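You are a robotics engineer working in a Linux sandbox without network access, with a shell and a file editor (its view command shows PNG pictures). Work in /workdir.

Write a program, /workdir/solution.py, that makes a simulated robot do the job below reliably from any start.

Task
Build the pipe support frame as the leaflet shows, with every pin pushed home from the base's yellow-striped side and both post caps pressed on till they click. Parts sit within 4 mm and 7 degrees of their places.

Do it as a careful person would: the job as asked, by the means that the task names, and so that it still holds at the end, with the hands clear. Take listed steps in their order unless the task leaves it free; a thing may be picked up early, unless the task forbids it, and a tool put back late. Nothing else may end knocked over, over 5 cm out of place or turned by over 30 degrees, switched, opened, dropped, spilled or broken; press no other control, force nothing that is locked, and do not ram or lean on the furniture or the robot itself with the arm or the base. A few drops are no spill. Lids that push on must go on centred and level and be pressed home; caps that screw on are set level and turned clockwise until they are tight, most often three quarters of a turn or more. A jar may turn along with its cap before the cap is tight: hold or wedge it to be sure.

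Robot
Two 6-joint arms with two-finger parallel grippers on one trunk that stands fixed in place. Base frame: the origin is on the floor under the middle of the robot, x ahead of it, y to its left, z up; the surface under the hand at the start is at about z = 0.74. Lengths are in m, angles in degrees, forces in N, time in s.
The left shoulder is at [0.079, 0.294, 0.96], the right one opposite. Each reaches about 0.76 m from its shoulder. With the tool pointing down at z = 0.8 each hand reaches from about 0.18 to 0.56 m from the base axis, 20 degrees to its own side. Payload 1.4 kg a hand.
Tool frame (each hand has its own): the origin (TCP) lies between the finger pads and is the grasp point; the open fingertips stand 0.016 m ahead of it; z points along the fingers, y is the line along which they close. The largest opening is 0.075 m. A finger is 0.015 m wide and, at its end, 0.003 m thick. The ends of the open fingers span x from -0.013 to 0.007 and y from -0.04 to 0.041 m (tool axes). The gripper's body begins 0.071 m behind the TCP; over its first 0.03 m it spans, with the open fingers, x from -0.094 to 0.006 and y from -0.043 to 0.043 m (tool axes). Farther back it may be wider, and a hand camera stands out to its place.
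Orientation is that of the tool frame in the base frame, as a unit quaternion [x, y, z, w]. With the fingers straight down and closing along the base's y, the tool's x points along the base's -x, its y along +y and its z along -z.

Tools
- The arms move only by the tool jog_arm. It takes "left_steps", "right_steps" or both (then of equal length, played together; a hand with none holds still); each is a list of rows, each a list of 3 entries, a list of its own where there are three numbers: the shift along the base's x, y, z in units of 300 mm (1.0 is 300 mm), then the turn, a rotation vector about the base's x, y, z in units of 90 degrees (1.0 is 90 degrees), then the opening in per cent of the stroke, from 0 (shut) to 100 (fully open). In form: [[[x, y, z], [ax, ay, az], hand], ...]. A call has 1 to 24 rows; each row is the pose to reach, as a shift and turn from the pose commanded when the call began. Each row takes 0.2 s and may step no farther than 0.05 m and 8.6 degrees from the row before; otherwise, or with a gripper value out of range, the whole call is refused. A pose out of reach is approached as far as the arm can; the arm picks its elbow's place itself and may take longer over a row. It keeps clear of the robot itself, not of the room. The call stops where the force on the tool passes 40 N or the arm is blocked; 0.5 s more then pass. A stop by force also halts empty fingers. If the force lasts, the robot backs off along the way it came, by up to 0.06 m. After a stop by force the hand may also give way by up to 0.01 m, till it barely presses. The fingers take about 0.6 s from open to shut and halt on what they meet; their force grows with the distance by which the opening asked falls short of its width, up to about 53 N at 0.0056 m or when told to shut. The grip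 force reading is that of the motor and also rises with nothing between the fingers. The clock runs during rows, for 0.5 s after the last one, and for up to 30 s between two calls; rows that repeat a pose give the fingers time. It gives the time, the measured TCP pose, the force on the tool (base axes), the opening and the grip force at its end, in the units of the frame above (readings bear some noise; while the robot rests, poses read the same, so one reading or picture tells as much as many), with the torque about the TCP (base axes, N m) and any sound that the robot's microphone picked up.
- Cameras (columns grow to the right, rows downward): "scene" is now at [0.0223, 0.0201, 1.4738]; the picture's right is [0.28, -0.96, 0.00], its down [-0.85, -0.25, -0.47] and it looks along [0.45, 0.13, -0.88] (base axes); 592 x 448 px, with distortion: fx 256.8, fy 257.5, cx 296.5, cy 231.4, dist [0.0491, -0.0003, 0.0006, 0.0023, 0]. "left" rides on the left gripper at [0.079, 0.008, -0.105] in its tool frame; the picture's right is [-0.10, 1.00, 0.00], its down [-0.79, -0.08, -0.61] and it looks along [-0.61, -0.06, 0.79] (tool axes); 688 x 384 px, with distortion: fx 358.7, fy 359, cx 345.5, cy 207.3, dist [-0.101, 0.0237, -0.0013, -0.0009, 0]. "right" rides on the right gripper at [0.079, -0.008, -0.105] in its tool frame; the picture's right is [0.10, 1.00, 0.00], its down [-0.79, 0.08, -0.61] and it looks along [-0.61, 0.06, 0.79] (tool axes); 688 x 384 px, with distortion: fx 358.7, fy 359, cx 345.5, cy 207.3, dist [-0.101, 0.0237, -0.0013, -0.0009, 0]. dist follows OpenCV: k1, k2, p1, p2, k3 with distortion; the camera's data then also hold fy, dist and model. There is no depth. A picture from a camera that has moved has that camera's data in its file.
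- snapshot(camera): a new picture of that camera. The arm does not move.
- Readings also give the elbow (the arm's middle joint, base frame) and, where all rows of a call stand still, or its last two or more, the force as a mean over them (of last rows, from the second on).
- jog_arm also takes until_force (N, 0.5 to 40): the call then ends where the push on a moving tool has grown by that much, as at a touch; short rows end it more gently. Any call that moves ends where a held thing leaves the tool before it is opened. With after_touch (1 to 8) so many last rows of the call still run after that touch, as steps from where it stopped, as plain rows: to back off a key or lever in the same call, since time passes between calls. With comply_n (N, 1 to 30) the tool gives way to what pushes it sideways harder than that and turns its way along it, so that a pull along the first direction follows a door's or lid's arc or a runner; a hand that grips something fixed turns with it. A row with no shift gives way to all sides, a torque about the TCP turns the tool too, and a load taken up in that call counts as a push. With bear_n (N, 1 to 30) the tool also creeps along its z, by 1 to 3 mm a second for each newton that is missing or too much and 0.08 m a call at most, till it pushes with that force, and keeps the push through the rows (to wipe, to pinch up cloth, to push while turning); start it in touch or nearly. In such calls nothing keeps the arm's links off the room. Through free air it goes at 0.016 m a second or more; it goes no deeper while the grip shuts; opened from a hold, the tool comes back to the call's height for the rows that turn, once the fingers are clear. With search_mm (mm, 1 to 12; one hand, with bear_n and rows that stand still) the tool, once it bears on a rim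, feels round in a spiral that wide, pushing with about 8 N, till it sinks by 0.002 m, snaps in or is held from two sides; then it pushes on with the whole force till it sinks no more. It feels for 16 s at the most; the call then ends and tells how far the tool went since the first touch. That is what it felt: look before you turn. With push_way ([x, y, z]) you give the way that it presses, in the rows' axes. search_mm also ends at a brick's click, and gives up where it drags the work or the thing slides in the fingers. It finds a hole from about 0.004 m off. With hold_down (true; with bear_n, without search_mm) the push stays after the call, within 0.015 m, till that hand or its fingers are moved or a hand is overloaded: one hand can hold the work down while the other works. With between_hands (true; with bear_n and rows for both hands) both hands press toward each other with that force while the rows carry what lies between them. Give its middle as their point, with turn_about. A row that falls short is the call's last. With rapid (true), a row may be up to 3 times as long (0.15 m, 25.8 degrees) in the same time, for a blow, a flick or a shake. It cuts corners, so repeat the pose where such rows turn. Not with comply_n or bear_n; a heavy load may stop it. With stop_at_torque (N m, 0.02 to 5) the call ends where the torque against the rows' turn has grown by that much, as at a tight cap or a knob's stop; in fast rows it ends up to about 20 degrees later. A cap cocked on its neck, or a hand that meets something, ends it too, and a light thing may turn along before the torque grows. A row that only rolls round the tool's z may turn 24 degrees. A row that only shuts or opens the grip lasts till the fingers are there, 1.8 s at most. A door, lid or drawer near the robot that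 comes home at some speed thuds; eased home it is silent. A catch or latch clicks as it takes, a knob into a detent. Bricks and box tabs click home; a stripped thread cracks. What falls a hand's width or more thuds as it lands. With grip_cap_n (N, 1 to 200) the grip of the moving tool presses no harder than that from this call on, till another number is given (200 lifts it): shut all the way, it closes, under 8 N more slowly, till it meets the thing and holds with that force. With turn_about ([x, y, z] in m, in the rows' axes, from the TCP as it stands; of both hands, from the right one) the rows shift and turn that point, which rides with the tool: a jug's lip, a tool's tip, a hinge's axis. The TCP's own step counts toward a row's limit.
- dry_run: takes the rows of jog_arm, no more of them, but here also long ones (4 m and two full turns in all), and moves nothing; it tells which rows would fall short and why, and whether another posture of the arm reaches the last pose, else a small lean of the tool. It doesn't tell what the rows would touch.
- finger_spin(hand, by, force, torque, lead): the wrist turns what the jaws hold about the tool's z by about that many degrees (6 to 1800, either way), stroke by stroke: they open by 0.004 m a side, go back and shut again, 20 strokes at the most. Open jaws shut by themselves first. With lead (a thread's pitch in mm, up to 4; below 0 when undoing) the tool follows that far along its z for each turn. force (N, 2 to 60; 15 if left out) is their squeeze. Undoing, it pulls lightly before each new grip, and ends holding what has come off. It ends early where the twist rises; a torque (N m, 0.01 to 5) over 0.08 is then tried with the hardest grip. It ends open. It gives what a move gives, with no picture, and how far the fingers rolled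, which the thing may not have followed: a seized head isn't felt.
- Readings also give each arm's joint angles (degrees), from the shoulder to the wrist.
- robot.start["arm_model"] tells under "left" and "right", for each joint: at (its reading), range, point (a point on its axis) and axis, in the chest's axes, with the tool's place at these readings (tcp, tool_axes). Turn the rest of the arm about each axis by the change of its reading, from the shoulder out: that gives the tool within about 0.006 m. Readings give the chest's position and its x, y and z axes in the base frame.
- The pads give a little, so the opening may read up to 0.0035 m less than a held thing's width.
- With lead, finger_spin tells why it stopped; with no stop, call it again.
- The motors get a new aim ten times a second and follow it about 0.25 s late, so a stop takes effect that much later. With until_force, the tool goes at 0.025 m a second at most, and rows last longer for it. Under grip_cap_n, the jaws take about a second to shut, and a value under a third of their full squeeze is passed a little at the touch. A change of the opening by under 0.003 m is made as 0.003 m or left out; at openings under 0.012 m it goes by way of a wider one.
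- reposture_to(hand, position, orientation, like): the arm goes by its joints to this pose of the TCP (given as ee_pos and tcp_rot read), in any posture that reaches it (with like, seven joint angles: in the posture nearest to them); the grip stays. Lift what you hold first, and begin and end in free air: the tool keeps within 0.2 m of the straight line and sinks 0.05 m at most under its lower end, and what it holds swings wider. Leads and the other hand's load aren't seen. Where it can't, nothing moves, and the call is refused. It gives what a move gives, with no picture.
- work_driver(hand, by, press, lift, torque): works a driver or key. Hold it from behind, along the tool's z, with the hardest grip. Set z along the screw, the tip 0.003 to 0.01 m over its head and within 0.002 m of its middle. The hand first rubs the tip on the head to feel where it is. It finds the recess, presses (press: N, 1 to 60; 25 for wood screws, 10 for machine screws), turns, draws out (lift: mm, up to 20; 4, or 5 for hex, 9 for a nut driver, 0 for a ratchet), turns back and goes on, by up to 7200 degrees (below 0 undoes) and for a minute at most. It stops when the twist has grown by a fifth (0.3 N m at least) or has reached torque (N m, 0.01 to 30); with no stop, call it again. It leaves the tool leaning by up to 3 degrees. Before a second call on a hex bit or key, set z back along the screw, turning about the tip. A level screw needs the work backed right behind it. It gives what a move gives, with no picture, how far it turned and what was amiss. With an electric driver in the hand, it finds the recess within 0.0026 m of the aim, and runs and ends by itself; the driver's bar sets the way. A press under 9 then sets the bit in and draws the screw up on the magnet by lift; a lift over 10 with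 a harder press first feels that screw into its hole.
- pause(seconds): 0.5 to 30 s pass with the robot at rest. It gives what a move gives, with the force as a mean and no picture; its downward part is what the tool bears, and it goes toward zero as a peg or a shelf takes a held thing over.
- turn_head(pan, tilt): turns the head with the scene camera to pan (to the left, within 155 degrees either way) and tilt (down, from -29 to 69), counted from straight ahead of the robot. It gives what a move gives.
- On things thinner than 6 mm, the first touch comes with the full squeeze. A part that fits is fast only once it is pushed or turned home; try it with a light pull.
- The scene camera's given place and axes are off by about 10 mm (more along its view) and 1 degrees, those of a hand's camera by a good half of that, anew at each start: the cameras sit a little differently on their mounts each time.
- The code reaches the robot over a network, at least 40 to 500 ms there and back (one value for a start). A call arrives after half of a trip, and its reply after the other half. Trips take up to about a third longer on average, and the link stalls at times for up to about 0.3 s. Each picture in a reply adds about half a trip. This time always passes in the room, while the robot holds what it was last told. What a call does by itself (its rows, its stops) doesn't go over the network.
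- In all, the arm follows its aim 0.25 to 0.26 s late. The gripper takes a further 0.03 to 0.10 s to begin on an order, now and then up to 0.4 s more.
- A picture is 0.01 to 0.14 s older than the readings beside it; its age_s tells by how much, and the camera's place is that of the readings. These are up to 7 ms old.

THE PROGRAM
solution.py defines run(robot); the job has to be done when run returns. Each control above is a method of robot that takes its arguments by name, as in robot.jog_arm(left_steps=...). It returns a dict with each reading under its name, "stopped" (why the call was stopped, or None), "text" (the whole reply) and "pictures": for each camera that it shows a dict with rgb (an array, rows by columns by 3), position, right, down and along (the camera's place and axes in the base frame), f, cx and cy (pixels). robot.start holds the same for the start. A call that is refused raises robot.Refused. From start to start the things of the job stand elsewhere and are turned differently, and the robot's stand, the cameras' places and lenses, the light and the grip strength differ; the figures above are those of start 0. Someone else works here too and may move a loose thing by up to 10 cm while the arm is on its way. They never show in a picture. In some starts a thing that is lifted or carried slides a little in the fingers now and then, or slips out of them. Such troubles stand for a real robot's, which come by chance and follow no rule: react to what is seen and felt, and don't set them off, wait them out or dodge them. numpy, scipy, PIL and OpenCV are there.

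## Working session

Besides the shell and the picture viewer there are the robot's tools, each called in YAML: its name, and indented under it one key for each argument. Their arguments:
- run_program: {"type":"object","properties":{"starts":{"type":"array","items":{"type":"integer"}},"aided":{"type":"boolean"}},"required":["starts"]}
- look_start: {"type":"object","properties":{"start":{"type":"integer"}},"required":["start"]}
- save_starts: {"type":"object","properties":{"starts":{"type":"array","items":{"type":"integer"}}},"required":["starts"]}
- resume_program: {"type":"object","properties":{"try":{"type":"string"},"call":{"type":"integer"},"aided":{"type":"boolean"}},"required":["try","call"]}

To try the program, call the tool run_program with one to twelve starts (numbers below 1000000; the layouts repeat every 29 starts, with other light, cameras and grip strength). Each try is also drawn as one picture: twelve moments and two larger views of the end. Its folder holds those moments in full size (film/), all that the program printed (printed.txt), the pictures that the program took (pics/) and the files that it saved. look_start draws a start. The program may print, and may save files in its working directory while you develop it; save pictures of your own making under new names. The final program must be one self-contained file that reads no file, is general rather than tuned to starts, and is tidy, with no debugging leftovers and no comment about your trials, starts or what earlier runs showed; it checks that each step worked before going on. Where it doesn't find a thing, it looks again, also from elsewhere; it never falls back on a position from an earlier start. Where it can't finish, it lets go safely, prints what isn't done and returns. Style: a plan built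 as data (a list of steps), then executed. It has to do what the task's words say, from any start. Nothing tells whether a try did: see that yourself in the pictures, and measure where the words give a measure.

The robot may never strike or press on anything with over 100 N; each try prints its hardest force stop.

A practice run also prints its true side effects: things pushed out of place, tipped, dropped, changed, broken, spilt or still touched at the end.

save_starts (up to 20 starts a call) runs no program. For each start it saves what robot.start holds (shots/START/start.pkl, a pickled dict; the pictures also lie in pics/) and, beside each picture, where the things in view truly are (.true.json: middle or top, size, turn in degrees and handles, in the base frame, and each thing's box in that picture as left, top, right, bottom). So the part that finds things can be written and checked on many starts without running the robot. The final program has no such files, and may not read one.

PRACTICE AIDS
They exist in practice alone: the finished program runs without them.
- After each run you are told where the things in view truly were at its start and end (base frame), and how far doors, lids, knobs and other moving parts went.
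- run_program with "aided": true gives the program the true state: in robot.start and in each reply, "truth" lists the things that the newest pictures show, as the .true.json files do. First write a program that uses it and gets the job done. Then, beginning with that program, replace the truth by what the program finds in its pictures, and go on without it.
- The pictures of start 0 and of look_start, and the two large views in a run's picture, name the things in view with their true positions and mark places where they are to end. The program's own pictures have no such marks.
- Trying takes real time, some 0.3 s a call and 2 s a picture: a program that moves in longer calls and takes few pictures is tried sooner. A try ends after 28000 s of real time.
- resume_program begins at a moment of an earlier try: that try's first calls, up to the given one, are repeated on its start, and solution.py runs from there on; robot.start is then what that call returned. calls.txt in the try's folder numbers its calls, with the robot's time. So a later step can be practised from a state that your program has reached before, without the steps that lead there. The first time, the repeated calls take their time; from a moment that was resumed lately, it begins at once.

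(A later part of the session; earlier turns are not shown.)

```bash
cd /workdir && ls -la /tmp/rp.txt; ps aux | grep -E "python|rp.py" | head; cat src/50_arm.py src/55_bench.py
```

```text
-rw-r--r-- 1 agent agent 0 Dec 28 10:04 /tmp/rp.txt
agent     9816  0.0  0.0   4324  2648 ?        S    10:14   0:00 grep -E python|rp.py


# ---------------------------------------------------------------- an arm

class Setback(Exception):
    """A step didn't go as planned; it may be tried again."""


WOBBLE = spread(0.6, 0.1)
MARGIN = 0.025
HELD_UP = 8
TRUNK = Obstacles([(np.eye(4), ROOM[:3]), (np.eye(4), SHOULDERS)])


class Arm:
    """One arm. Its poses are true ones: the belief holds the flaws by which its readings differ.

    The joints trail their command, so they are commanded past the posture that is wanted, by `trim`.
    """

    def __init__(self, bench, name, side):
        self.bench, self.belief, self.name, self.side = bench, bench.belief, name, side
        rest = rest_frames(side)
        self.links = np.array([rest[0], *(inverse(rest[:-1]) @ rest[1:])])
        self.limbs = [(joint, apply(inverse(rest[joint]) @ shift(y=0.3 * side), beads(a, b, 0.7 * radius) * MM), radius * MM)
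                      for joint, a, b, radius in LIMBS]
        self.upper_arm = Obstacles([(inverse(rest[1]) @ shift(y=0.3 * side), UPPER_ARM)])
        self.reading = self.joints = self.command = self.width = self.load = self.retreat = None
        self.trim, self.trail = np.zeros(6), np.zeros((0, 6))
        self.opening = STROKE
        self.parking = shift(0.16, 0.5 * side, 1.0) @ tool_turn(60 * side, 10)
        self.belief.set((self, 0), np.eye(4), spread(14, (1, 1, 0.6)))
        for joint, offset in enumerate((0.7, 0.7, 3.5, 3, 3), start=1):
            self.belief.set((self, joint), np.eye(4), spread(0.6, (0.1, 0.1, offset)))
        self.belief.set((self, "wobble"), np.eye(4), WOBBLE)
        self.belief.set((self, "camera"), MOUNTS[name], spread((3.5, 3.5, 7), 0.6))

    def take_in(self, reply):
        self.reading = pose(reply[self.name + "_ee_pos"], Rotation.from_quat(reply[self.name + "_tcp_rot"]).as_matrix())
        self.width = reply[self.name + "_width"] / MM
        before, self.joints = self.joints, joints_for(self.side, self.reading[None])[0]
        if before is not None:
            self.belief.fade((self, "wobble"), np.exp(-np.linalg.norm(self.joints - before) / 15), WOBBLE)

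    def guess(self):
        """The tool's pose."""
        guess = self.belief.fixed(np.eye(4))
        for joint, angle in enumerate(self.joints - REST):
            guess = guess @ self.links[joint] @ self.belief[self, joint] @ spin(EZ, angle)
        return guess @ self.belief[self, "wobble"] @ self.links[6]

    def camera(self):
        return self.guess() @ self.belief[self, "camera"]

    def frames(self, joints):
        means = self.belief.means
        flawed = [self.links[joint] @ means[self, joint] for joint in range(6)]
        return chain(flawed + [means[self, "wobble"] @ self.links[6]], joints)

    @property
    def tool(self):
        return self.frames(self.joints)[0, 6]

    def readings(self, joints):
        return chain(self.links, joints)[:, 6]

    def solve(self, tools):
        """The joint readings at which the tool truly takes these poses."""
        shape, tools = tools.shape[:-2], tools.reshape(-1, 4, 4)
        joints = joints_for(self.side, tools)
        for _ in range(5):
            joints = joints_for(self.side, self.readings(joints) @ inverse(self.frames(joints)[:, 6]) @ tools)
        return joints.reshape(*shape, 6)

    def clouds(self, frames, opening, laden):
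        """The arm, its hand and its load for some of its frames, as Obstacles.room takes them."""
        clouds = [(frames[:, joint], points, radius) for joint, points, radius in self.limbs]
        clouds.append((frames[:, 6], hand_skin(max(self.width, self.opening) if opening is None else opening), 0))
        if self.load and laden:
            clouds.append((frames[:, 6] @ self.belief.means[self.load], self.load.shape.skin, 0))
        return clouds

    def room(self, obstacles, joints, opening=None, laden=True):
        """The free room round the arm at these postures. Its controller keeps the hand off the robot as it is read."""
        true, as_read = self.frames(joints), chain(self.links, joints)
        return np.min([obstacles.room(self.clouds(true, opening, laden)), self.room_from_robot(true, opening, laden),
                       3 * (self.room_from_robot(as_read, opening, False) - 4 * MM)], axis=0)

    def room_from_robot(self, frames, opening, laden):
        hand, back = self.clouds(frames, opening, laden)[4:], inverse(frames[:, 1])
        return np.minimum(TRUNK.room(hand), self.upper_arm.room([(back @ frame, *balls) for frame, *balls in hand]))

    def bodies(self, joints=None):
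        """The arm and its hand as boxes, as Obstacles takes them."""
        frames = self.frames(self.joints if joints is None else joints)[0]
        bodies = [(frames[6], hand_shape(round(self.width)).bulk)]
        for joint, points, radius in self.limbs:
            along = points[-1] - points[0]
            turn = Rotation.align_vectors([along], [EZ])[0].as_matrix()
            bulk = [(-radius, radius), (-radius, radius), (-radius, np.linalg.norm(along) + radius)]
            bodies.append((frames[joint] @ pose(points[0], turn), np.array([bulk])))
        return bodies

    def swept(self, tools):
        """The boxes that the arm and its hand take up at some tool poses."""
        return [body for joints in self.solve(tools) for body in self.bodies(joints)]

    def rate(self, sweeps, obstacles, opening=None, least=2.5 * MM, ample=10 * MM, laden=False):
        """What each of some runs of tool poses costs in nearness to obstacles and joint limits; inf if it can't be."""
        joints = joints_for(self.side, sweeps.reshape(-1, 4, 4)).reshape(*sweeps.shape[:2], 6)
        likely = joint_slack(joints).min(axis=1) > -12
        if likely.any():
            joints[likely] = self.solve(sweeps[likely])
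        slack = joint_slack(joints).min(axis=1)
        cost, reached = np.full(len(sweeps), np.inf), slack > 3
        if reached.any():
            room = self.room(obstacles, joints[reached].reshape(-1, 6), opening, laden)
            room = room.reshape(reached.sum(), -1).min(axis=1)
            tight = np.clip((ample - room) / (ample - least), 0, None)
            cost[reached] = np.where(room > least, 3 * tight ** 2 + np.clip(1.5 - slack[reached] / 8, 0, None) ** 2, np.inf)
        return cost

    def rows(self, postures):
        """jog_arm's rows that lead through these postures."""
        start, readings = self.readings(self.command)[0], self.readings(postures + self.trim)
        turns = Rotation.from_matrix(readings[:, :3, :3] @ start[:3, :3].T).as_rotvec() / (90 * DEG)
        moves = (readings[:, :3, 3] - start[:3, 3]) / 0.3
        return [[move.tolist(), turn.tolist(), 100 * self.opening / STROKE] for move, turn in zip(moves, turns)]

    @property
    def wanted(self):
        return self.command - self.trim

    def take_up_lag(self, free):
        """Trims the command by the joints' lag. In free air, more lag than friction makes is put down to the controller."""
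        lag = self.command - self.joints
        self.trim = np.clip(lag, -FREE_LAG, FREE_LAG)
        if free:
            self.trim = np.where(np.abs(lag) > FREE_LAG, 0.3 * self.trim, lag)
            self.command = self.joints + self.trim

    def swing(self, goal, touching=False, rows=1):
        """Straight in joint angles to a posture."""
        for count in itertools.count(rows):
            postures = np.linspace(self.wanted, goal, count + 1)
            path = self.readings(postures)
            short = all(distance < 0.03 and angle < 6.5 for distance, angle in map(gap, path, path[1:]))
            if short and np.abs(postures[1] - postures[0]).max() < 7:
                return self.bench.jog({self: postures[1:]}, touching)

    def glide(self, goal, pace=10, touching=False):
        """In a straight line to a pose, at pace mm a row."""
        postures = self.solve(line_between(self.frames(self.wanted)[0, 6], goal, pace, 4))
        if joint_slack(postures[-1]) < min(0.5, joint_slack(self.joints)):
            raise Setback(f"the {self.name} hand can't reach")
        return self.bench.jog({self: postures}, touching)

    def torques(self, posture, point, force):
        axes = self.frames(posture)[0, :6]
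        return np.cross(axes[:, :3, 2], point - axes[:, :3, 3]) @ force

    def push(self, reply, way):
        """The force (N) with which the hand pushes along `way`, as a reply reads."""
        return -np.dot(reply[self.name + "_wrist_force"], way)

    def lean(self, tool, point, force):
        """Bears on what the hand touches at point with a force (N), so that the joints' give leaves the tool's pose."""
        posture = self.solve(tool)
        return self.swing(posture + self.torques(posture, point, force) / STIFFNESS, touching=True, rows=3)

    def settle(self, goal, within=0.6):
        """Glides to a pose again and again till the joints' friction lets the tool rest within so many mm."""
        for _ in range(6):
            distance, angle = gap(self.tool, goal)
            if distance < within * MM and angle < 0.7 * within:
                break
            self.glide(goal)

    def short_of(self, goal, way, points):
        """How far the hindmost of some points (tool axes) lies short of its place with the tool at goal."""
        return ((apply(goal, points) - apply(self.tool, points)) @ way).max()

    def run_up(self, goal, way, short):
        """Comes along `way` in small steps till it is short of goal by so much, and tries again till it is dead on line."""
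        for _ in range(3):
            for back in (7, 4.5, 2, 0):
                mark = pose(-way * (short + back * MM)) @ goal
                self.glide(mark, 4)
            if np.linalg.norm(np.cross((mark - self.tool)[:3, 3], way)) < 0.6 * MM:
                break

    def probe(self, goal, way, marks, points):
        """Goes along `way` through marks (m short of goal) till something holds it up; gives how far short it stays."""
        levers = self.torques(self.joints, self.tool[:3, 3], way)
        lag = np.clip(HELD_UP * (levers ** 2 / STIFFNESS).sum() * DEG, 2 * MM, 4 * MM)
        for mark in marks:
            push = self.push(self.glide(pose(-way * mark) @ goal, 4, touching=True), way)
            short = self.short_of(goal, way, points)
            if short - mark > lag or push > 2 * HELD_UP and short - mark > MM:
                self.glide(pose(-way * (short - lag / 3)) @ goal, 4, touching=True)
                break
        return short

    def back_out(self):
        """Goes straight back to where the hand was last free."""
        goal, self.retreat = self.retreat, None
        self.glide(goal, 6, touching=True)

    def travel(self, goal, more=()):
        """To a pose, on a way that keeps clear of everything known, and of more boxes."""
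        ends = np.array([self.joints, self.solve(goal)])
        if joint_slack(ends[1]) < 1:
            raise Setback(f"the {self.name} hand can't reach")
        obstacles = self.bench.obstacles(self, more=more)
        rooms = self.room(obstacles, ends)
        if rooms[1] < -3 * MM:
            raise Setback(f"the {self.name} hand has no room")
        tools = np.array([self.tool, goal])
        raised = [shift(z=up) @ tool @ shift(z=-back) @ spin(EY, -pitch) for tool in tools
                  for up in (0, 0.04, 0.1, 0.16) for back in (0, 0.05, 0.1) for pitch in (0, 25)]
        trails = [way_out(end, partial(self.room, obstacles), self.bench.rng) for end in ends]
        hints = np.vstack([self.solve(np.array(raised)), self.solve(self.parking)[None], *trails, self.trail[-30:]])
        for margin in self.bench.caution * MARGIN * np.array([1, 0.6, 0.35, 0.2, 0.2, 0.15]):
            def spare(joints):
                away = np.linalg.norm((joints[:, None] - ends) * LEVERS, axis=2)
                needed = np.minimum(rooms - 0.3 * np.abs(rooms) - 0.5 * MM + 4 * margin * away, margin).min(axis=1)
                return self.room(obstacles, joints) - needed

            route = find_route(*ends, hints, spare, self.bench.rng)
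            if route is not None:
                self.trail = np.vstack([self.trail, ends[0], route])
                for corner in route:
                    self.swing(corner)
                    self.take_up_lag(free=True)
                    if gap(self.tool, self.frames(corner)[0, 6])[0] > 0.015:
                        raise Setback(f"the {self.name} hand stops short")
                return
        raise Setback(f"the {self.name} hand finds no free way")

    @property
    def parked(self):
        return gap(self.tool, self.parking)[0] < 0.03

    def park(self):
        """Takes the hand out of the other's way and out of the scene camera's view of the table."""
        if not self.parked:
            self.travel(self.parking)

    def withdraw(self):
        """Backs the hand straight off whatever lies between or before its fingers."""
        obstacles = self.bench.obstacles(self)
        for length in (0.06, 0.04, 0.02):
            sweeps = ways_out(self.tool[None], length)[0, :, 1:]
            cost = self.rate(sweeps, obstacles, least=-4 * MM, ample=20 * MM, laden=True)
            if np.isfinite(cost.min()):
                self.glide(sweeps[cost.argmin(), -1])
                return

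    def set_grip(self, opening, touching=False):
        self.opening = min(opening, STROKE)
        self.swing(self.wanted, touching, rows=4)

    def reopen(self, opening):
        """Sets the empty fingers to another opening, after backing off from whatever they would meet on the way."""
        if abs(opening - self.opening) > 3:
            obstacles, widths = self.bench.obstacles(self), np.linspace(self.width, opening, 8)
            for _ in range(2):
                if min(self.room(obstacles, self.joints, width)[0] for width in widths) < 4 * MM:
                    self.withdraw()
            self.set_grip(opening)


def ways_out(tools, length):
    """For each tool pose, three straight runs away from it: backwards, upwards and between the two."""
    back = -tools[:, None, :3, 2]
    ways = unit(back + np.array([0, 1, 100])[:, None] * EZ)
    return shifts(ways[:, :, None] * np.array([0, 0.25, 0.55, 1])[:, None] * length) @ tools[:, None, None]


# ---------------------------------------------------------------- the bench: things, arms and cameras

FIT_FLOOR = spread(0.3, 0.1)
MOUNT_DOUBT = spread((5, 4, 6), 0.6)
SUPPORT = {"base": 0.5, "post": 0.5, "bar": 0.5, "pin": 0.5, "cradle": 0.55, "cap": 0.55, "rack": 0.4, "holder": 0.4,
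           "leaflet": 0.5}


def size_of(cov):
    """How far off, in m, a point some 2 cm from a pose's origin may be."""
    return np.sqrt(np.diag(cov) @ [1, 1, 1, 4e-4, 4e-4, 4e-4] / 3)


class Thing:
    """A thing on the bench. The belief holds its pose in its parent's axes: an arm's, the base's, or the room's.

    Its credit is 1 once it has been seen from close by, and falls below 0 when it is missed.
    """

    def __init__(self, kind):
        self.kind, self.shape, self.parent, self.credit = kind, SHAPES[kind], None, 0
        self.tried = []

    @property
    def loose(self):
        return self.parent is None and self.kind in GRIPS


class Bench:
    def __init__(self, robot):
        self.robot, self.belief, self.rng = robot, Belief(), np.random.default_rng(0)
        self.things, self.keep_out, self.caution, self.clicked = [], [], 1.6, False
        self.arms = [Arm(self, "left", 1), Arm(self, "right", -1)]
        carriers = {"scene": None, **{arm.name: arm for arm in self.arms}}
        self.lenses = {name: Picture(robot.start["pictures"][name], arm) for name, arm in carriers.items()}
        self.table_edges = None
        self.belief.set("scene", np.eye(4), spread((6, 6, 11), 0.9))
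        for arm in self.arms:
            arm.take_in(robot.start)
            arm.command = arm.joints
            near_enough = Fit(arm.reading, np.diag([1 / 0.007 ** 2] * 3 + [0] * 3))
            self.belief.learn(arm.guess(), near_enough, FIT_FLOOR)

    def other(self, arm):
        return self.arms[arm is self.arms[0]]

    def of_kind(self, kind):
        return [thing for thing in self.things if thing.kind == kind]

    def guess(self, thing):
        if isinstance(thing, Arm):
            return thing.guess()
        return self.guess(thing.parent) @ self.belief[thing] if thing.parent else self.belief[thing]

    def place(self, thing):
        if isinstance(thing, Arm):
            return thing.tool
        return self.place(thing.parent) @ self.belief.means[thing] if thing.parent else self.belief.means[thing]

    def put(self, thing, parent, place, cov):
        """From now on the thing stands at place in its parent's axes."""
        for arm in self.arms:
            arm.load = thing if arm is parent else None if arm.load is thing else arm.load
        thing.parent = parent
        self.belief.set(thing, place, cov)
        if thing not in self.things:
            self.things.append(thing)
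        return thing

    def lose(self, thing):
        """Forgets a thing that is no longer where it was."""
        self.put(thing, None, np.eye(4), spread(0, 0))
        self.things.remove(thing)

    def bodies(self, things):
        return [(self.place(thing), thing.shape.bulk) for thing in things]

    def obstacles(self, arm=None, but=(), more=(), arms=True):
        """All that the arm has to keep clear of, but for some things, and with more bodies."""
        bodies = self.bodies(thing for thing in self.things if thing not in but and (not arm or thing.parent is not arm))
        others = self.other(arm).bodies() if arm and arms else []
        return Obstacles([(np.eye(4), ROOM), *self.keep_out, *bodies, *others, *more])

    def table_room(self, points):
        """How far inside the job's part of the table top some points lie."""
        return -(points[..., :2] @ self.table_edges[:, :2].T + self.table_edges[:, 2]).max(axis=-1)

    def gap_to_fixtures(self, thing, places):
        """The least room between a thing at some places and all that is not to be moved."""
        fixtures = self.bodies(other for other in self.things if other.parent is None and not other.loose and other is not thing)
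        return Obstacles(self.keep_out + fixtures).room([(places.reshape(-1, 4, 4), thing.shape.skin, 0)]).min()

    def loose_in(self, bodies):
        """The loose parts that lie in or close by some boxes."""
        obstacles = Obstacles(bodies)
        return [part for part in self.things
                if part.loose and obstacles.room([(self.place(part)[None], part.shape.skin, 0)])[0] < 0.012]

    def jog(self, paths, touching=False):
        """Leads arms through equally long runs of postures. Unless they are touching, their trims follow their lag."""
        for first in range(0, len(next(iter(paths.values()))), 22):
            pieces = {arm: path[first:first + 22] for arm, path in paths.items()}
            reply = self.robot.jog_arm(**{arm.name + "_steps": arm.rows(piece) for arm, piece in pieces.items()})
            self.clicked |= any(sound in str(reply.get("heard")) for sound in ("snap", "click"))
            for arm in self.arms:
                arm.take_in(reply)
            for arm, piece in pieces.items():
                arm.command = piece[-1] + arm.trim
                if reply["stopped"] or any(key.startswith(arm.name + " hand out of reach") for key in reply):
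                    arm.take_in(self.robot.pause(seconds=0.5))
                    arm.command, arm.trim = arm.joints, np.zeros(6)
                elif not touching:
                    way = unit((arm.readings(arm.command)[0] - arm.reading)[:3, 3])
                    arm.take_up_lag(free=arm.push(reply, way) < HELD_UP)
            if reply["stopped"]:
                raise Setback(reply["stopped"])
        return reply

    # ------------------------------------------------------------ seeing

    def snap(self, arm=None):
        """A picture by a hand's camera, or by the scene camera."""
        name = arm.name if arm else "scene"
        picture = self.lenses[name] = Picture(self.robot.snapshot(camera=name)["pictures"][name], arm)
        return picture

    def eye(self, picture):
        return picture.arm.camera() if picture.arm else self.belief.fixed(picture.given) @ self.belief["scene"]

    def screens(self, arm, but=()):
        """What may stand between the arm's camera and a thing, other than its own hand."""
        found = [(self.place(thing), thing.shape.solids, 0.8 * MM) for thing in self.things if thing not in but]
        for other in self.arms:
            if other is not arm:
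                limbs = other.bodies()[1:]
                found.append((other.tool, hand_solids(round(other.width)), 3 * MM))
                found += [(place, [Solid(list(itertools.product(*bulk[0])))], 0) for place, bulk in limbs]
        return found + [(np.eye(4), [STAND], 3 * MM)]

    def screen_off(self, picture, camera, screens, place, shape, slack=0.0):
        """Tells the picture which of the screens may hide a shape at place from a camera."""
        back = inverse(camera)
        picture.blockers = []
        if picture.arm:
            hand = inverse(self.belief.means[picture.arm, "camera"])
            picture.blockers.append((hand, hand_solids(round(picture.arm.width)), 1.2 * MM))
        target = apply(back @ place, shape.skin)
        seen = picture.project(target)
        low, high, far = seen.min(axis=0) - 8 - slack, seen.max(axis=0) + 8 + slack, target[:, 2].max()
        for where, solids, margin in screens:
            corners = apply(back @ where, np.vstack([solid.corners for solid in solids]))
            pixels = picture.project(corners)
            if corners[:, 2].min() < far and corners[:, 2].max() > 0 and (
                    corners[:, 2].min() < 0.02 or ((pixels.max(axis=0) > low) & (pixels.min(axis=0) < high)).all()):
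                picture.blockers.append((back @ where, solids, margin))

    def match(self, picture, thing, slack=0):
        """Fits a thing in a picture; slack is the covariance of a move that it may have made."""
        eye = self.eye(picture)
        guess = eye.inverse() @ self.guess(thing)
        self.screen_off(picture, eye.mean, self.screens(picture.arm, [thing]), self.place(thing), thing.shape, 40)
        return fit(picture, thing.shape, guess.mean, self.belief.doubt(guess) + FIT_FLOOR + slack)

    def measure(self, picture, thing):
        """Refines a thing's pose from a picture. Gives None if too little of it is in view, else whether it is there."""
        found = self.match(picture, thing)
        if found.points < 12 + 15 * found.freedom:
            return None
        if found.support < SUPPORT[thing.kind] or found.worth < SUPPORT[thing.kind] - 0.04 or found.surprise > 30:
            return False
        self.belief.learn(self.eye(picture).inverse() @ self.guess(thing), found, FIT_FLOOR)
        return True

    def follow(self, pictures, thing, slack):
        """Looks whether a thing has made a move of covariance slack, and if so takes that over. Gives whether it has."""
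        means, start = self.belief.means, self.belief.means[thing]
        options = [start @ inverse(self.place(thing)) @ self.eye(picture).mean @ self.match(picture, thing, slack).place
                   for picture in pictures]
        scores = []
        for option in (start, *options):
            means[thing] = option
            fits = [self.match(picture, thing, slack / 100) for picture in pictures]
            scores.append(np.mean([found.support * found.points / (found.points + 10) for found in fits]))
        best = int(np.argmax(scores[1:]))
        moved = scores[1 + best] > max(scores[0] + 0.08, SUPPORT[thing.kind] - 0.05)
        means[thing] = options[best] if moved else start
        if moved:
            self.belief.loosen(thing, slack / 10)
        return moved

    def measure_hand(self, arm, pictures):
        """Learns how the camera sits on the hand, from the two pictures in which the fingers show best."""
        fits = []
        for picture in pictures:
            picture.blockers = []
            fits.append(fit(picture, hand_shape(round(arm.width)), inverse(MOUNTS[arm.name]), MOUNT_DOUBT, 4))
        for found in sorted(fits, key=lambda found: found.support)[-2:]:
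            if found.support > 0.6:
                self.belief.learn(self.belief[arm, "camera"].inverse(), found, spread((0.7, 0.3, 1.2), 0.3))

    def look(self, arm, thing, slack, landmarks=()):
        """Takes a picture and measures a thing that may have moved by slack; gives whether it was seen."""
        picture = self.snap(arm)
        for landmark in landmarks:
            self.measure(picture, landmark)
        self.follow([picture], thing, slack)
        if self.measure(picture, thing):
            return True
        self.belief.loosen(thing, slack / 10)
        return bool(self.measure(picture, thing))

    def viewpoints(self, arm, point, distances, more=()):
        """Tool poses, free to take, from which the arm's camera has a point in the part that the fingers leave open."""
        mount = self.belief.means[arm, "camera"]
        yaws = np.arange(-100, 101, 25) - 25 * arm.side + self.rng.uniform(-12, 12)
        tools = np.array([pose(point) @ tool_turn(yaw, pitch) @ pose(-apply(mount, unit([0, -0.22, 1]) * distance))
                          for yaw in yaws for pitch in (-15, 0, 15, 30, 45) for distance in distances])
        obstacles, margin = self.obstacles(arm, more=more), self.caution * 0.018
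        cost = sum(arm.rate(tools[:, None], obstacles, opening, least=margin, ample=2 * margin) for opening in (STROKE, 20))
        return tools[np.isfinite(cost)]

    def best_view(self, arm, point, things, wanted, more=()):
        """The tool pose from which a look at the things leaves least doubt about the wanted guesses."""
        tools = self.viewpoints(arm, point, (0.17, 0.23, 0.31), more)
        tools = tools[self.rng.permutation(len(tools))[:36]]
        picture, mount = self.lenses[arm.name], self.belief.means[arm, "camera"]
        guesses = [self.guess(thing) for thing in things]
        screens = [self.screens(arm, [thing]) for thing in things]
        here, best = arm.joints, (np.inf, None)
        for tool, joints in zip(tools, arm.solve(tools)):
            arm.joints = joints
            eye = arm.camera().inverse()
            arm.joints = here
            slopes, noises = [], []
            for thing, guess, screen in zip(things, guesses, screens):
                self.screen_off(picture, tool @ mount, screen, guess.mean, thing.shape)
                outline = Outline(picture, thing.shape, (eye @ guess).mean)
                if len(outline.at) >= 20:
                    jacobian = outline.jacobian()
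                    slopes.append((eye @ guess).slope)
                    noises.append(np.linalg.inv((jacobian.T * outline.weight) @ jacobian + np.eye(6)) + FIT_FLOOR)
            if slopes:
                left = [self.belief.doubt_after(guess, np.vstack(slopes), block_diag(*noises)) for guess in wanted]
                score = max(map(size_of, left)) * (1 + 0.3 * np.linalg.norm((joints - here) * LEVERS))
                best = min(best, (score, tool), key=lambda pair: pair[0])
        return best[1]
```

```bash
cd /workdir && cat src/60_grips.py src/70_handle.py
```

```text
# ---------------------------------------------------------------- ways to hold the parts, and their places

PAD = np.array([-1, 0, 6]) * MM
FINGERTIP = np.array([1, 0, 16]) * MM


class Grips:
    """The ways to hold or push a kind of part: the tool's poses in its axes, its widths there (mm) and their costs.

    Each way comes from a spot (point in mm, turn of the jaws, width, cost) and a lean about the line
    along which the jaws close. The twins are the turns that leave the part looking the same.
    """

    def __init__(self, spots, leans, best_lean, twins, contact=PAD):
        ways = [(pose(np.array(point) * MM) @ tool_turn(turn, lean) @ pose(-contact), width,
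                 cost + min(((abs(lean) - best_lean) / 50) ** 2, 2)) for point, turn, width, cost in spots for lean in leans]
        self.holds, self.widths, self.costs = map(np.array, zip(*ways))
        self.twins, self.every = np.array(twins), np.ones(len(ways), bool)


def turns_about(axis, count):
    return [spin(axis, 360 * i / count) for i in range(count)]


# How far (degrees) the jaws may be off level as they close: on a part that is to be carried, or only to be dragged.
CANTS = np.array((0, -9, 9))
STEEP_CANTS = np.array((-17, 17, -25, 25))
ALL_ROUND = *range(-165, -60, 15), *range(-60, 61, 10), *range(75, 181, 15)
GRIPS = {
    "post": Grips([((0, 0, z), 0, 30, cost) for z, cost in ((168, 0), (148, 0), (117, 0.2), (85, 0.5))],
                  ALL_ROUND, 20, turns_about(EZ, 4)),
    "bar": Grips([((x, 0, 18), 0, 30, (x / 35) ** 2) for x in (-58, -40, -30, -15, 15, 30, 40, 58)],
                 range(-40, 41, 8), 0, turns_about(EZ, 2)),
    "pin": Grips([((-33, 0, 5), 0, 18, 0), ((-36, 0, 5), 0, 18, 0.5), ((-34, 0, 7.5), 0, 18, 1), ((-30, 0, 7.5), 180, 18, 1)],
                 (-30, -20, -10, 0, 10, *range(20, 51, 5)), 35, turns_about(EX, 36)),
    "cradle": Grips([((0, 0, 20), 0, 39, 0), ((0, 0, 27), 90, 44, 0.3)], ALL_ROUND, 10, turns_about(EZ, 2)),
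    "cap": Grips([((0, 0, 18), 0, 36, 0)], ALL_ROUND, 10, turns_about(EZ, 4)),
}
PUSHES = {
    "post": Grips([((0, 0, POST_LENGTH), 0, 24, 0)], range(-20, 21, 10), 0, turns_about(EZ, 4), contact=FINGERTIP),
    "bar": Grips([((x, 0, BAR_HEIGHT), 0, 12, abs(x) / 10) for x in (-30, -15, 15, 30)], range(-30, 31, 10), 0,
                 turns_about(EZ, 2), contact=FINGERTIP),
    "pin": Grips([((-PIN_TIP - 2, 0, 0), 0, 0, 0)], range(30, 76, 5), 55, turns_about(EX, 36), contact=FINGERTIP),
    "cradle": Grips([((0, 0, 22), 0, 0, 0)], range(-30, 31, 10), 0, turns_about(EZ, 4), contact=FINGERTIP),
    "cap": Grips([((0, 0, CAP_HEIGHT), 0, 0, 0)], range(-20, 21, 5), 0, turns_about(EZ, 24), contact=FINGERTIP),
}
# How each kind can lie on the table; the first is the one from which it is built in.
RESTS = {
    "post": [np.eye(4), shift(-0.095, 0, 0.015) @ spin(EY, 90)],
    "bar": [np.eye(4), shift(0, 0.015, 0.02) @ spin(EX, 90)],
    "pin": [shift(z=0.0069) @ spin(EY, 5.6)],
    "cradle": [np.eye(4), shift(z=0.03) @ spin(EX, 180), shift(0, 0.015, 0.0195) @ spin(EX, 90),
               shift(-0.015, 0, 0.022) @ spin(EY, 90)],
    "cap": [np.eye(4), shift(z=0.023) @ spin(EX, 180), shift(-0.012, 0, 0.018) @ spin(EY, 90)],
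}


@dataclass(eq=False)
class Slot:
    """A part's place in the base's axes. It slides in by `travel` (m) along `way`, led by the parts in `led_by`."""
    name: str
    kind: str
    place: np.ndarray
    way: np.ndarray
    travel: float
    led_by: tuple = ()
    part: Thing = None


def post_slot(side):
    return Slot(f"{SIDES[side]} post", "post", shift(side * POST_X * MM, 0, PLATE * MM), -EZ, (SOCKET_TOP - PLATE) * MM)


def pin_slot(post, hole):
    in_socket = PLATE + hole < SOCKET_TOP
    face = SOCKET_HALF if in_socket else POST_HALF
    place = post.place @ shift(0, (-face - PIN_SHOULDER) * MM, hole * MM) @ spin(EZ, 90)
    return Slot(f"pin at {hole} mm in the {post.name}", "pin", place, EY, (PIN_TIP - PIN_SHOULDER) * MM,
                () if in_socket else (post,))


def bar_slot(name, posts, hole):
    return Slot(f"{name} crossbar", "bar", shift(z=(PLATE + hole + HOLE) * MM), -EZ, (POST_LENGTH - hole - HOLE) * MM, posts)


def cradle_slot(bar):
    place = bar.place @ shift(z=(BAR_HEIGHT - CRADLE_LEGS) * MM)
    return Slot(f"cradle on the {bar.name}", "cradle", place, -EZ, CRADLE_LEGS * MM, (bar,))


def cap_slot(post):
    place = post.place @ shift(z=(POST_LENGTH - CAP_PLUG) * MM)
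    return Slot(f"cap on the {post.name}", "cap", place, -EZ, CAP_PLUG * MM, (post,))


SIDES = {-1: "left", 1: "right"}


def leaflet_slots():
    """The places in the order in which the leaflet fills them."""
    posts = tuple(post_slot(side) for side in SIDES)
    lower, upper = (bar_slot(name, posts, hole) for name, hole in zip(("lower", "upper"), RINGED_HOLES))
    return [*posts,
            *(pin_slot(post, POST_HOLES[0]) for post in posts),
            *(pin_slot(post, RINGED_HOLES[0]) for post in posts),
            lower,
            cradle_slot(lower),
            *(pin_slot(post, RINGED_HOLES[1]) for post in posts),
            upper,
            cradle_slot(upper),
            *(cap_slot(post) for post in posts)]


HOVER = 0.012
PLAY = 14


def by_width(grips, chosen, rate):
    """Costs for the chosen ways to hold, rated in groups of one width; inf for the others."""
    costs = None
    for width in np.unique(grips.widths[chosen]):
        group = np.flatnonzero(chosen & (grips.widths == width))
        found = rate(grips.holds[group], width)
        costs = np.full((len(chosen), *found.shape[1:]), np.inf) if costs is None else costs
        costs[group] = found
    return costs


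def pick_sweeps(place, holds, twins, cants):
    """Tool poses up from a part at place, by hold, twin, cant, way out and distance. Steep jaws grip less deep."""
    tools = place @ twins @ holds[:, None]
    axes = unit(np.cross(tools[..., :3, 1], EZ))
    turns = Rotation.from_rotvec((axes[:, :, None] * cants[:, None] * DEG).reshape(-1, 3)).as_matrix()
    canted = np.repeat(tools[:, :, None], len(cants), axis=2) @ pose(PAD)
    canted[..., :3, :3] = turns.reshape(*canted.shape[:3], 3, 3) @ canted[..., :3, :3]
    backs = shifts(-PAD - 0.5 * MM * np.maximum(np.abs(cants) - CANTS.max(), 0)[:, None] * EZ)
    return ways_out((canted @ backs).reshape(-1, 4, 4), 0.05).reshape(*tools.shape[:2], len(cants), 3, 4, 4, 4)


def pick_costs(arm, grips, place, obstacles, chosen, cants):
    """What it costs to take a part from place, by hold, twin, cant and way in."""
    def rate(holds, width):
        sweeps = pick_sweeps(place, holds, grips.twins, cants)
        cost = np.full(sweeps.shape[:4], np.inf)
        jaws = sweeps[:, :, 0, 0, 0, 2, :3]
        live = (np.abs(jaws[..., 1]) < (0.3 if len(grips.twins) > 4 else 0.72)) & (jaws[..., 2] < 0.1)
        if live.any():
            cost[live] = arm.rate(sweeps[live].reshape(-1, 4, 4, 4), obstacles, width + PLAY).reshape(-1, *cost.shape[2:])
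        return cost + (8 * jaws[..., 1, None, None]) ** 2 + (cants[:, None] / 9.0) ** 2

    return by_width(grips, chosen, rate)


def put_sweeps(goals, way, travel, holds):
    """Tool poses from a part's goals back out of its place, by hold, goal and distance."""
    backs = shifts(-way * np.r_[np.linspace(0, travel, 2 + int(travel / 0.03)), travel + HOVER][:, None])
    return backs @ (goals @ holds[:, None])[:, :, None]


def put_costs(arm, grips, goals, way, travel, obstacles, chosen):
    """What it costs to bring a part to each of some goals, by hold and goal."""
    def rate(holds, width):
        sweeps = put_sweeps(goals, way, travel, holds)
        return arm.rate(sweeps.reshape(-1, *sweeps.shape[2:]), obstacles, width + 8).reshape(sweeps.shape[:2])

    return by_width(grips, chosen, rate)


# ---------------------------------------------------------------- taking parts up and putting them down

ON_TABLE = spread((1, 1, 0.2), (0.05, 0.05, 1))
NUDGED = spread((25, 25, 0.3), (0.05, 0.05, 12))
GRIPPED = spread((1, 0.4, 1), (0.6, 1.2, 0.6))
CANTED = spread((2, 1, 2), (4, 2.4, 3))
SLID = spread((5, 0.5, 5), (1, 7, 1))
LIFTS = np.array([shift(z=z) for z in (0.02, 0.012, 0.005)])
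NEAR_STAND = 0.24
DRAGS = np.array([shift(x) for x in (0.036, 0.026, 0.016)])


@dataclass
class Grasp:
    """A way to take a part: the indices are those of pick_costs."""
    cost: float
    arm: Arm
    part: Thing
    cants: np.ndarray
    hold: int
    twin: int
    cant: int
    way: int


def usual_cants(part):
    return CANTS[:1] if part.kind == "pin" else CANTS


class Handler:
    def __init__(self, bench):
        self.bench, self.belief = bench, bench.belief
        self.work_area = []

    def picks(self, arm, part, place, chosen, cants, but=()):
        """pick_costs for a part, were it to lie at place and some things not there. Holds that have failed cost more."""
        obstacles = self.bench.obstacles(arm, [part, *but], [(place, part.shape.bulk)], arms=False)
        grips = GRIPS[part.kind]
        costs, tools = pick_costs(arm, grips, place, obstacles, chosen, cants), grips.twins @ grips.holds[:, None]
        for tool in (tool for hand, tool in part.tried if hand is arm):
            costs += 2 * np.exp(-(((tools - tool) * [2, 2, 2, 40]) ** 2).sum(axis=(2, 3)))[..., None, None]
        return costs

    def choose(self, part, later=None, place=None, but=(), steep=False):
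        """The cheapest grasp of a part, given what each arm's holds cost later on, or None."""
        grasps, own = [], GRIPS[part.kind].costs
        place, cants = self.bench.place(part) if place is None else place, STEEP_CANTS if steep else usual_cants(part)
        for arm, costs in (later or dict.fromkeys(self.bench.arms, 0 * own)).items():
            if np.isfinite(costs).any():
                total = self.picks(arm, part, place, np.isfinite(costs), cants, but) + (costs + own)[:, None, None, None]
                grasps.append(Grasp(total.min(), arm, part, cants, *np.unravel_index(total.argmin(), total.shape)))
        return min((grasp for grasp in grasps if np.isfinite(grasp.cost)), key=lambda grasp: grasp.cost, default=None)

    def approach(self, grasp):
        """The tool's poses from the grasp outwards."""
        grips = GRIPS[grasp.part.kind]
        sweeps = pick_sweeps(self.bench.place(grasp.part), grips.holds[[grasp.hold]], grips.twins, grasp.cants)
        return sweeps[0, grasp.twin, grasp.cant, grasp.way]

    def confirm(self, arm, part):
        """Measures a part that is about to be taken, and makes sure that it still lies as the grasp was planned."""
        before = self.bench.place(part)
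        self.belief.loosen(part, in_axes(before, ON_TABLE))
        if not self.bench.look(arm, part, in_axes(before, NUDGED / (16 if part.kind == "pin" else 1))):
            part.credit = -1
            raise Setback(f"a {part.kind} isn't where it was")
        distance, angle = gap(before, self.bench.place(part))
        if distance > 0.01 or angle > 8:
            part.tried = []
            raise Setback(f"a {part.kind} has moved")

    def close_on(self, grasp):
        """Shuts the fingers on a part; gives by what step the pads are off their aim."""
        arm, part, grips = grasp.arm, grasp.part, GRIPS[grasp.part.kind]
        self.bench.other(arm).park()
        part.tried.append((arm, grips.twins[grasp.twin] @ grips.holds[grasp.hold]))
        roomy = arm.room(self.bench.obstacles(arm), arm.solve(self.approach(grasp)[3:]), STROKE)[0] > 8 * MM
        arm.reopen(STROKE if roomy else grips.widths[grasp.hold] + PLAY)
        arm.travel(self.approach(grasp)[3])
        self.confirm(arm, part)
        arm.opening = grips.widths[grasp.hold] + PLAY
        arm.glide(self.approach(grasp)[3])
        arm.glide(self.approach(grasp)[2])
        if self.bench.measure(self.bench.snap(arm), part) is False:
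            self.confirm(arm, part)
        arm.glide(self.approach(grasp)[1])
        arm.settle(self.approach(grasp)[0], 0.8)
        off = step_between(self.approach(grasp)[0] @ pose(PAD), arm.tool @ pose(PAD))
        if np.linalg.norm(off[:3]) > 4 * MM:
            raise Setback(f"something keeps the fingers off a {part.kind}")
        arm.set_grip(0, touching=True)
        return off

    def take(self, grasp):
        """Grips a part and lifts it."""
        arm, part, grips = grasp.arm, grasp.part, GRIPS[grasp.part.kind]
        off = self.close_on(grasp)
        if abs(arm.width - grips.widths[grasp.hold]) > 5:
            raise Setback(f"the {part.kind} isn't between the fingers")
        hold = nudge(grips.holds[grasp.hold] @ pose(PAD), off * [1, 0, 1, 0, 1, 0]) @ pose(-PAD)
        self.lift(arm, part, hold, CANTED if grasp.cant else GRIPPED)
        part.tried.pop()

    def pluck(self, grasp):
        """Takes up a part by feel alone, with the fingers wide open."""
        arm = grasp.arm
        self.bench.other(arm).park()
        arm.reopen(STROKE)
        arm.travel(self.approach(grasp)[3])
        arm.glide(self.approach(grasp)[0], 4)
        arm.set_grip(0, touching=True)
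        self.lift(arm, grasp.part, GRIPS[grasp.part.kind].holds[grasp.hold], SLID)

    def lift(self, arm, part, hold, doubt):
        self.bench.put(part, arm, inverse(hold), spread(0, 0))
        self.loosen_load(arm, doubt)
        for lifted in LIFTS @ arm.tool:
            if joint_slack(arm.solve(lifted)) > 1:
                arm.glide(lifted, 5)
                break
        arm.withdraw()
        self.check_load(arm, [self.bench.snap(arm)])

    def about_pads(self, arm, cov):
        """A covariance of the load's pose in the fingers, given in tool axes about the pads, in the load's axes."""
        to_load = adjoint(inverse(self.belief.means[arm.load]) @ pose(PAD))
        return to_load @ cov @ to_load.T

    def loosen_load(self, arm, cov):
        self.belief.loosen(arm.load, self.about_pads(arm, cov))

    def check_load(self, arm, pictures):
        """Measures how the load sits in the fingers, where it may have slid; gives whether it sits as it did."""
        if arm.width < 8:
            raise Setback(f"the {arm.load.kind} has slipped out")
        self.loosen_load(arm, SLID / 400)
        slid = self.bench.follow(pictures, arm.load, self.about_pads(arm, SLID))
        return any([self.bench.measure(picture, arm.load) for picture in pictures]) and not slid

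    def spots(self, part, rest, avoid):
        """Free places for a part to rest in, by spot and turn; the spots nearest to it come first."""
        here = self.bench.place(part)[:3, 3]
        grid = np.array([(x, y, TABLE) for x in np.arange(0.21, 0.64, 0.02) for y in np.arange(-0.6, 0.6, 0.02)])
        grid = grid[np.argsort(np.linalg.norm(grid - here, axis=1))]
        places = shifts(grid)[:, None] @ np.array(turns_about(EZ, 8)) @ rest
        others = self.bench.bodies(thing for thing in self.bench.things if thing is not part)
        obstacles = Obstacles([(shift(0.03, 0, -0.05), ROOM[:1]), *self.bench.keep_out, *others, *avoid])
        corners = np.vstack([list(itertools.product(*limits)) for limits in part.shape.bulk])
        flat = places.reshape(-1, 4, 4)
        free = self.bench.table_room(corners @ np.swapaxes(flat[:, :3, :3], 1, 2) + flat[:, None, :3, 3]).min(axis=1) > 0.012
        free[free] = obstacles.room([(flat[free], part.shape.skin, 0)]) > 0.022
        found, free = [], free.reshape(places.shape[:2])
        for i in np.flatnonzero(free.any(axis=1)):
            if all(np.linalg.norm(grid[i] - grid[j]) > 0.055 or (free[i] & ~free[j]).any() for j in found):
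                found.append(i)
        return [places[i][free[i]] for i in found]

    def set_down(self, arm, place):
        """Puts the load down on the table."""
        part = arm.load
        arm.travel(shift(z=HOVER + 0.008) @ place @ inverse(self.belief.means[part]))
        self.check_load(arm, [self.bench.snap(arm)])
        goal = place @ inverse(self.belief.means[part])
        arm.glide(shift(z=0.008) @ goal)
        arm.probe(goal, -EZ, np.arange(4, -16, -2.5) * MM, [PAD])
        arm.set_grip(arm.width + 12)
        self.bench.put(part, None, place, in_axes(place, 4 * ON_TABLE))
        arm.withdraw()
        arm.set_grip(STROKE)
        self.bench.look(arm, part, in_axes(place, NUDGED / 9))

    def move(self, part, rests, suits=None, avoid=()):
        """Moves a part to the nearest free place that suits(place); gives whether there is one that a hand can do."""
        grips, here = GRIPS[part.kind], self.bench.place(part)
        picks = {arm: self.picks(arm, part, here, grips.every, usual_cants(part)).min(axis=(1, 2, 3)) + grips.costs
                 for arm in self.bench.arms}
        arms = sorted((arm for arm in picks if np.isfinite(picks[arm].min())), key=lambda arm: picks[arm].min())
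        for rest, more, arm in itertools.product(rests, (self.work_area, []), arms):
            obstacles = self.bench.obstacles(arm, [part], arms=False)
            for places in self.spots(part, rest, [*avoid, *more])[:40]:
                later = put_costs(arm, grips, places, -EZ, 0, obstacles, picks[arm] < picks[arm].min() + 5)
                totals = (later + picks[arm][:, None]).min(axis=0)
                for i in np.argsort(totals)[:4]:
                    if np.isfinite(totals[i]) and (suits is None or suits(places[i])):
                        self.take(self.choose(part, {arm: later[:, i]}))
                        self.set_down(arm, places[i])
                        return True
        return False

    def drag_out(self, part):
        """Drags a part that lies too close to the robot's stand away from it; gives whether a hand can."""
        grasp, place = self.choose(part, steep=True), self.bench.place(part)
        if not grasp:
            return False
        arm, opening = grasp.arm, GRIPS[part.kind].widths[grasp.hold] + PLAY
        obstacles = self.bench.obstacles(arm, [part], arms=False)
        free = obstacles.room([(DRAGS @ shift(z=0.008) @ place, part.shape.skin, 0)]) > 0.007
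        free &= np.isfinite(arm.rate(DRAGS[:, None] @ self.approach(grasp), obstacles, opening))
        if free.any():
            self.close_on(grasp)
            step = DRAGS[free][0]
            arm.glide(step @ arm.tool, 4, touching=True)
            arm.set_grip(opening)
            self.bench.put(part, None, step @ self.bench.place(part), in_axes(place, 9 * ON_TABLE))
            arm.withdraw()
            self.bench.look(arm, part, in_axes(place, NUDGED / 9))
        return free.any()

    def free(self, part):
        """Makes a part that no hand can take free to be taken; gives whether there was anything to do."""
        others = [other for other in self.bench.things if other.loose and other is not part]
        place = self.bench.place(part)
        if self.choose(part):
            return False
        grasp, room = self.choose(part, but=others), []
        if not grasp and place[0, 3] < NEAR_STAND:
            if self.drag_out(part):
                return True
            grasp, room = self.choose(part, but=others, steep=True), [(DRAGS[0] @ place, part.shape.bulk)]
        room = room + grasp.arm.swept(self.approach(grasp)) if grasp else []
        in_the_way = sorted(set(self.bench.loose_in(room)) - {part}, key=lambda other: gap(self.bench.place(other), place)[0])
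        return any(self.move(other, RESTS[other.kind][:2], avoid=room) for other in in_the_way)

    def clear(self, bodies, but=()):
        """Moves the loose parts, but for some, out of some boxes."""
        for _ in range(12):
            in_the_way = [part for part in self.bench.loose_in(bodies) if part not in but]
            if not in_the_way:
                return
            in_the_way.sort(key=lambda part: -np.ptp(part.shape.skin, axis=0).max())
            if not any(self.move(part, RESTS[part.kind][:2], avoid=bodies) for part in in_the_way):
                if not any(self.free(part) for part in in_the_way):
                    break
        raise Setback(f"a {in_the_way[0].kind} can't be moved out of the way")

    def lay_anew(self, parts, later):
        """Lays one of some parts so that a hold suits both there and later on, or else turns it or frees it."""
        rests = RESTS[parts[0].kind]
        if not (any(self.move(part, rests, lambda place: self.choose(part, later, place)) for part in parts)
                or any(self.move(part, rests, lambda place: gap(place, self.bench.place(part))[1] > 80) for part in parts)
                or any(self.free(part) for part in parts)):
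            raise Setback(f"no {parts[0].kind} can be taken")

    def unload(self, arm):
        """Puts down what the hand holds, in any way that it can rest."""
        part, hold = arm.load, inverse(self.belief.means[arm.load])
        obstacles = self.bench.obstacles(arm)
        for rest, avoid in itertools.product(RESTS[part.kind], (self.work_area, [])):
            for places in self.spots(part, rest, avoid):
                places = (places[:, None] @ GRIPS[part.kind].twins).reshape(-1, 4, 4)
                costs = arm.rate(put_sweeps(places, -EZ, 0, hold[None])[0], obstacles, arm.width + 10, least=0)
                if np.isfinite(costs.min()):
                    return self.set_down(arm, places[costs.argmin()])
        raise Setback(f"no place to put the {part.kind} down")
```

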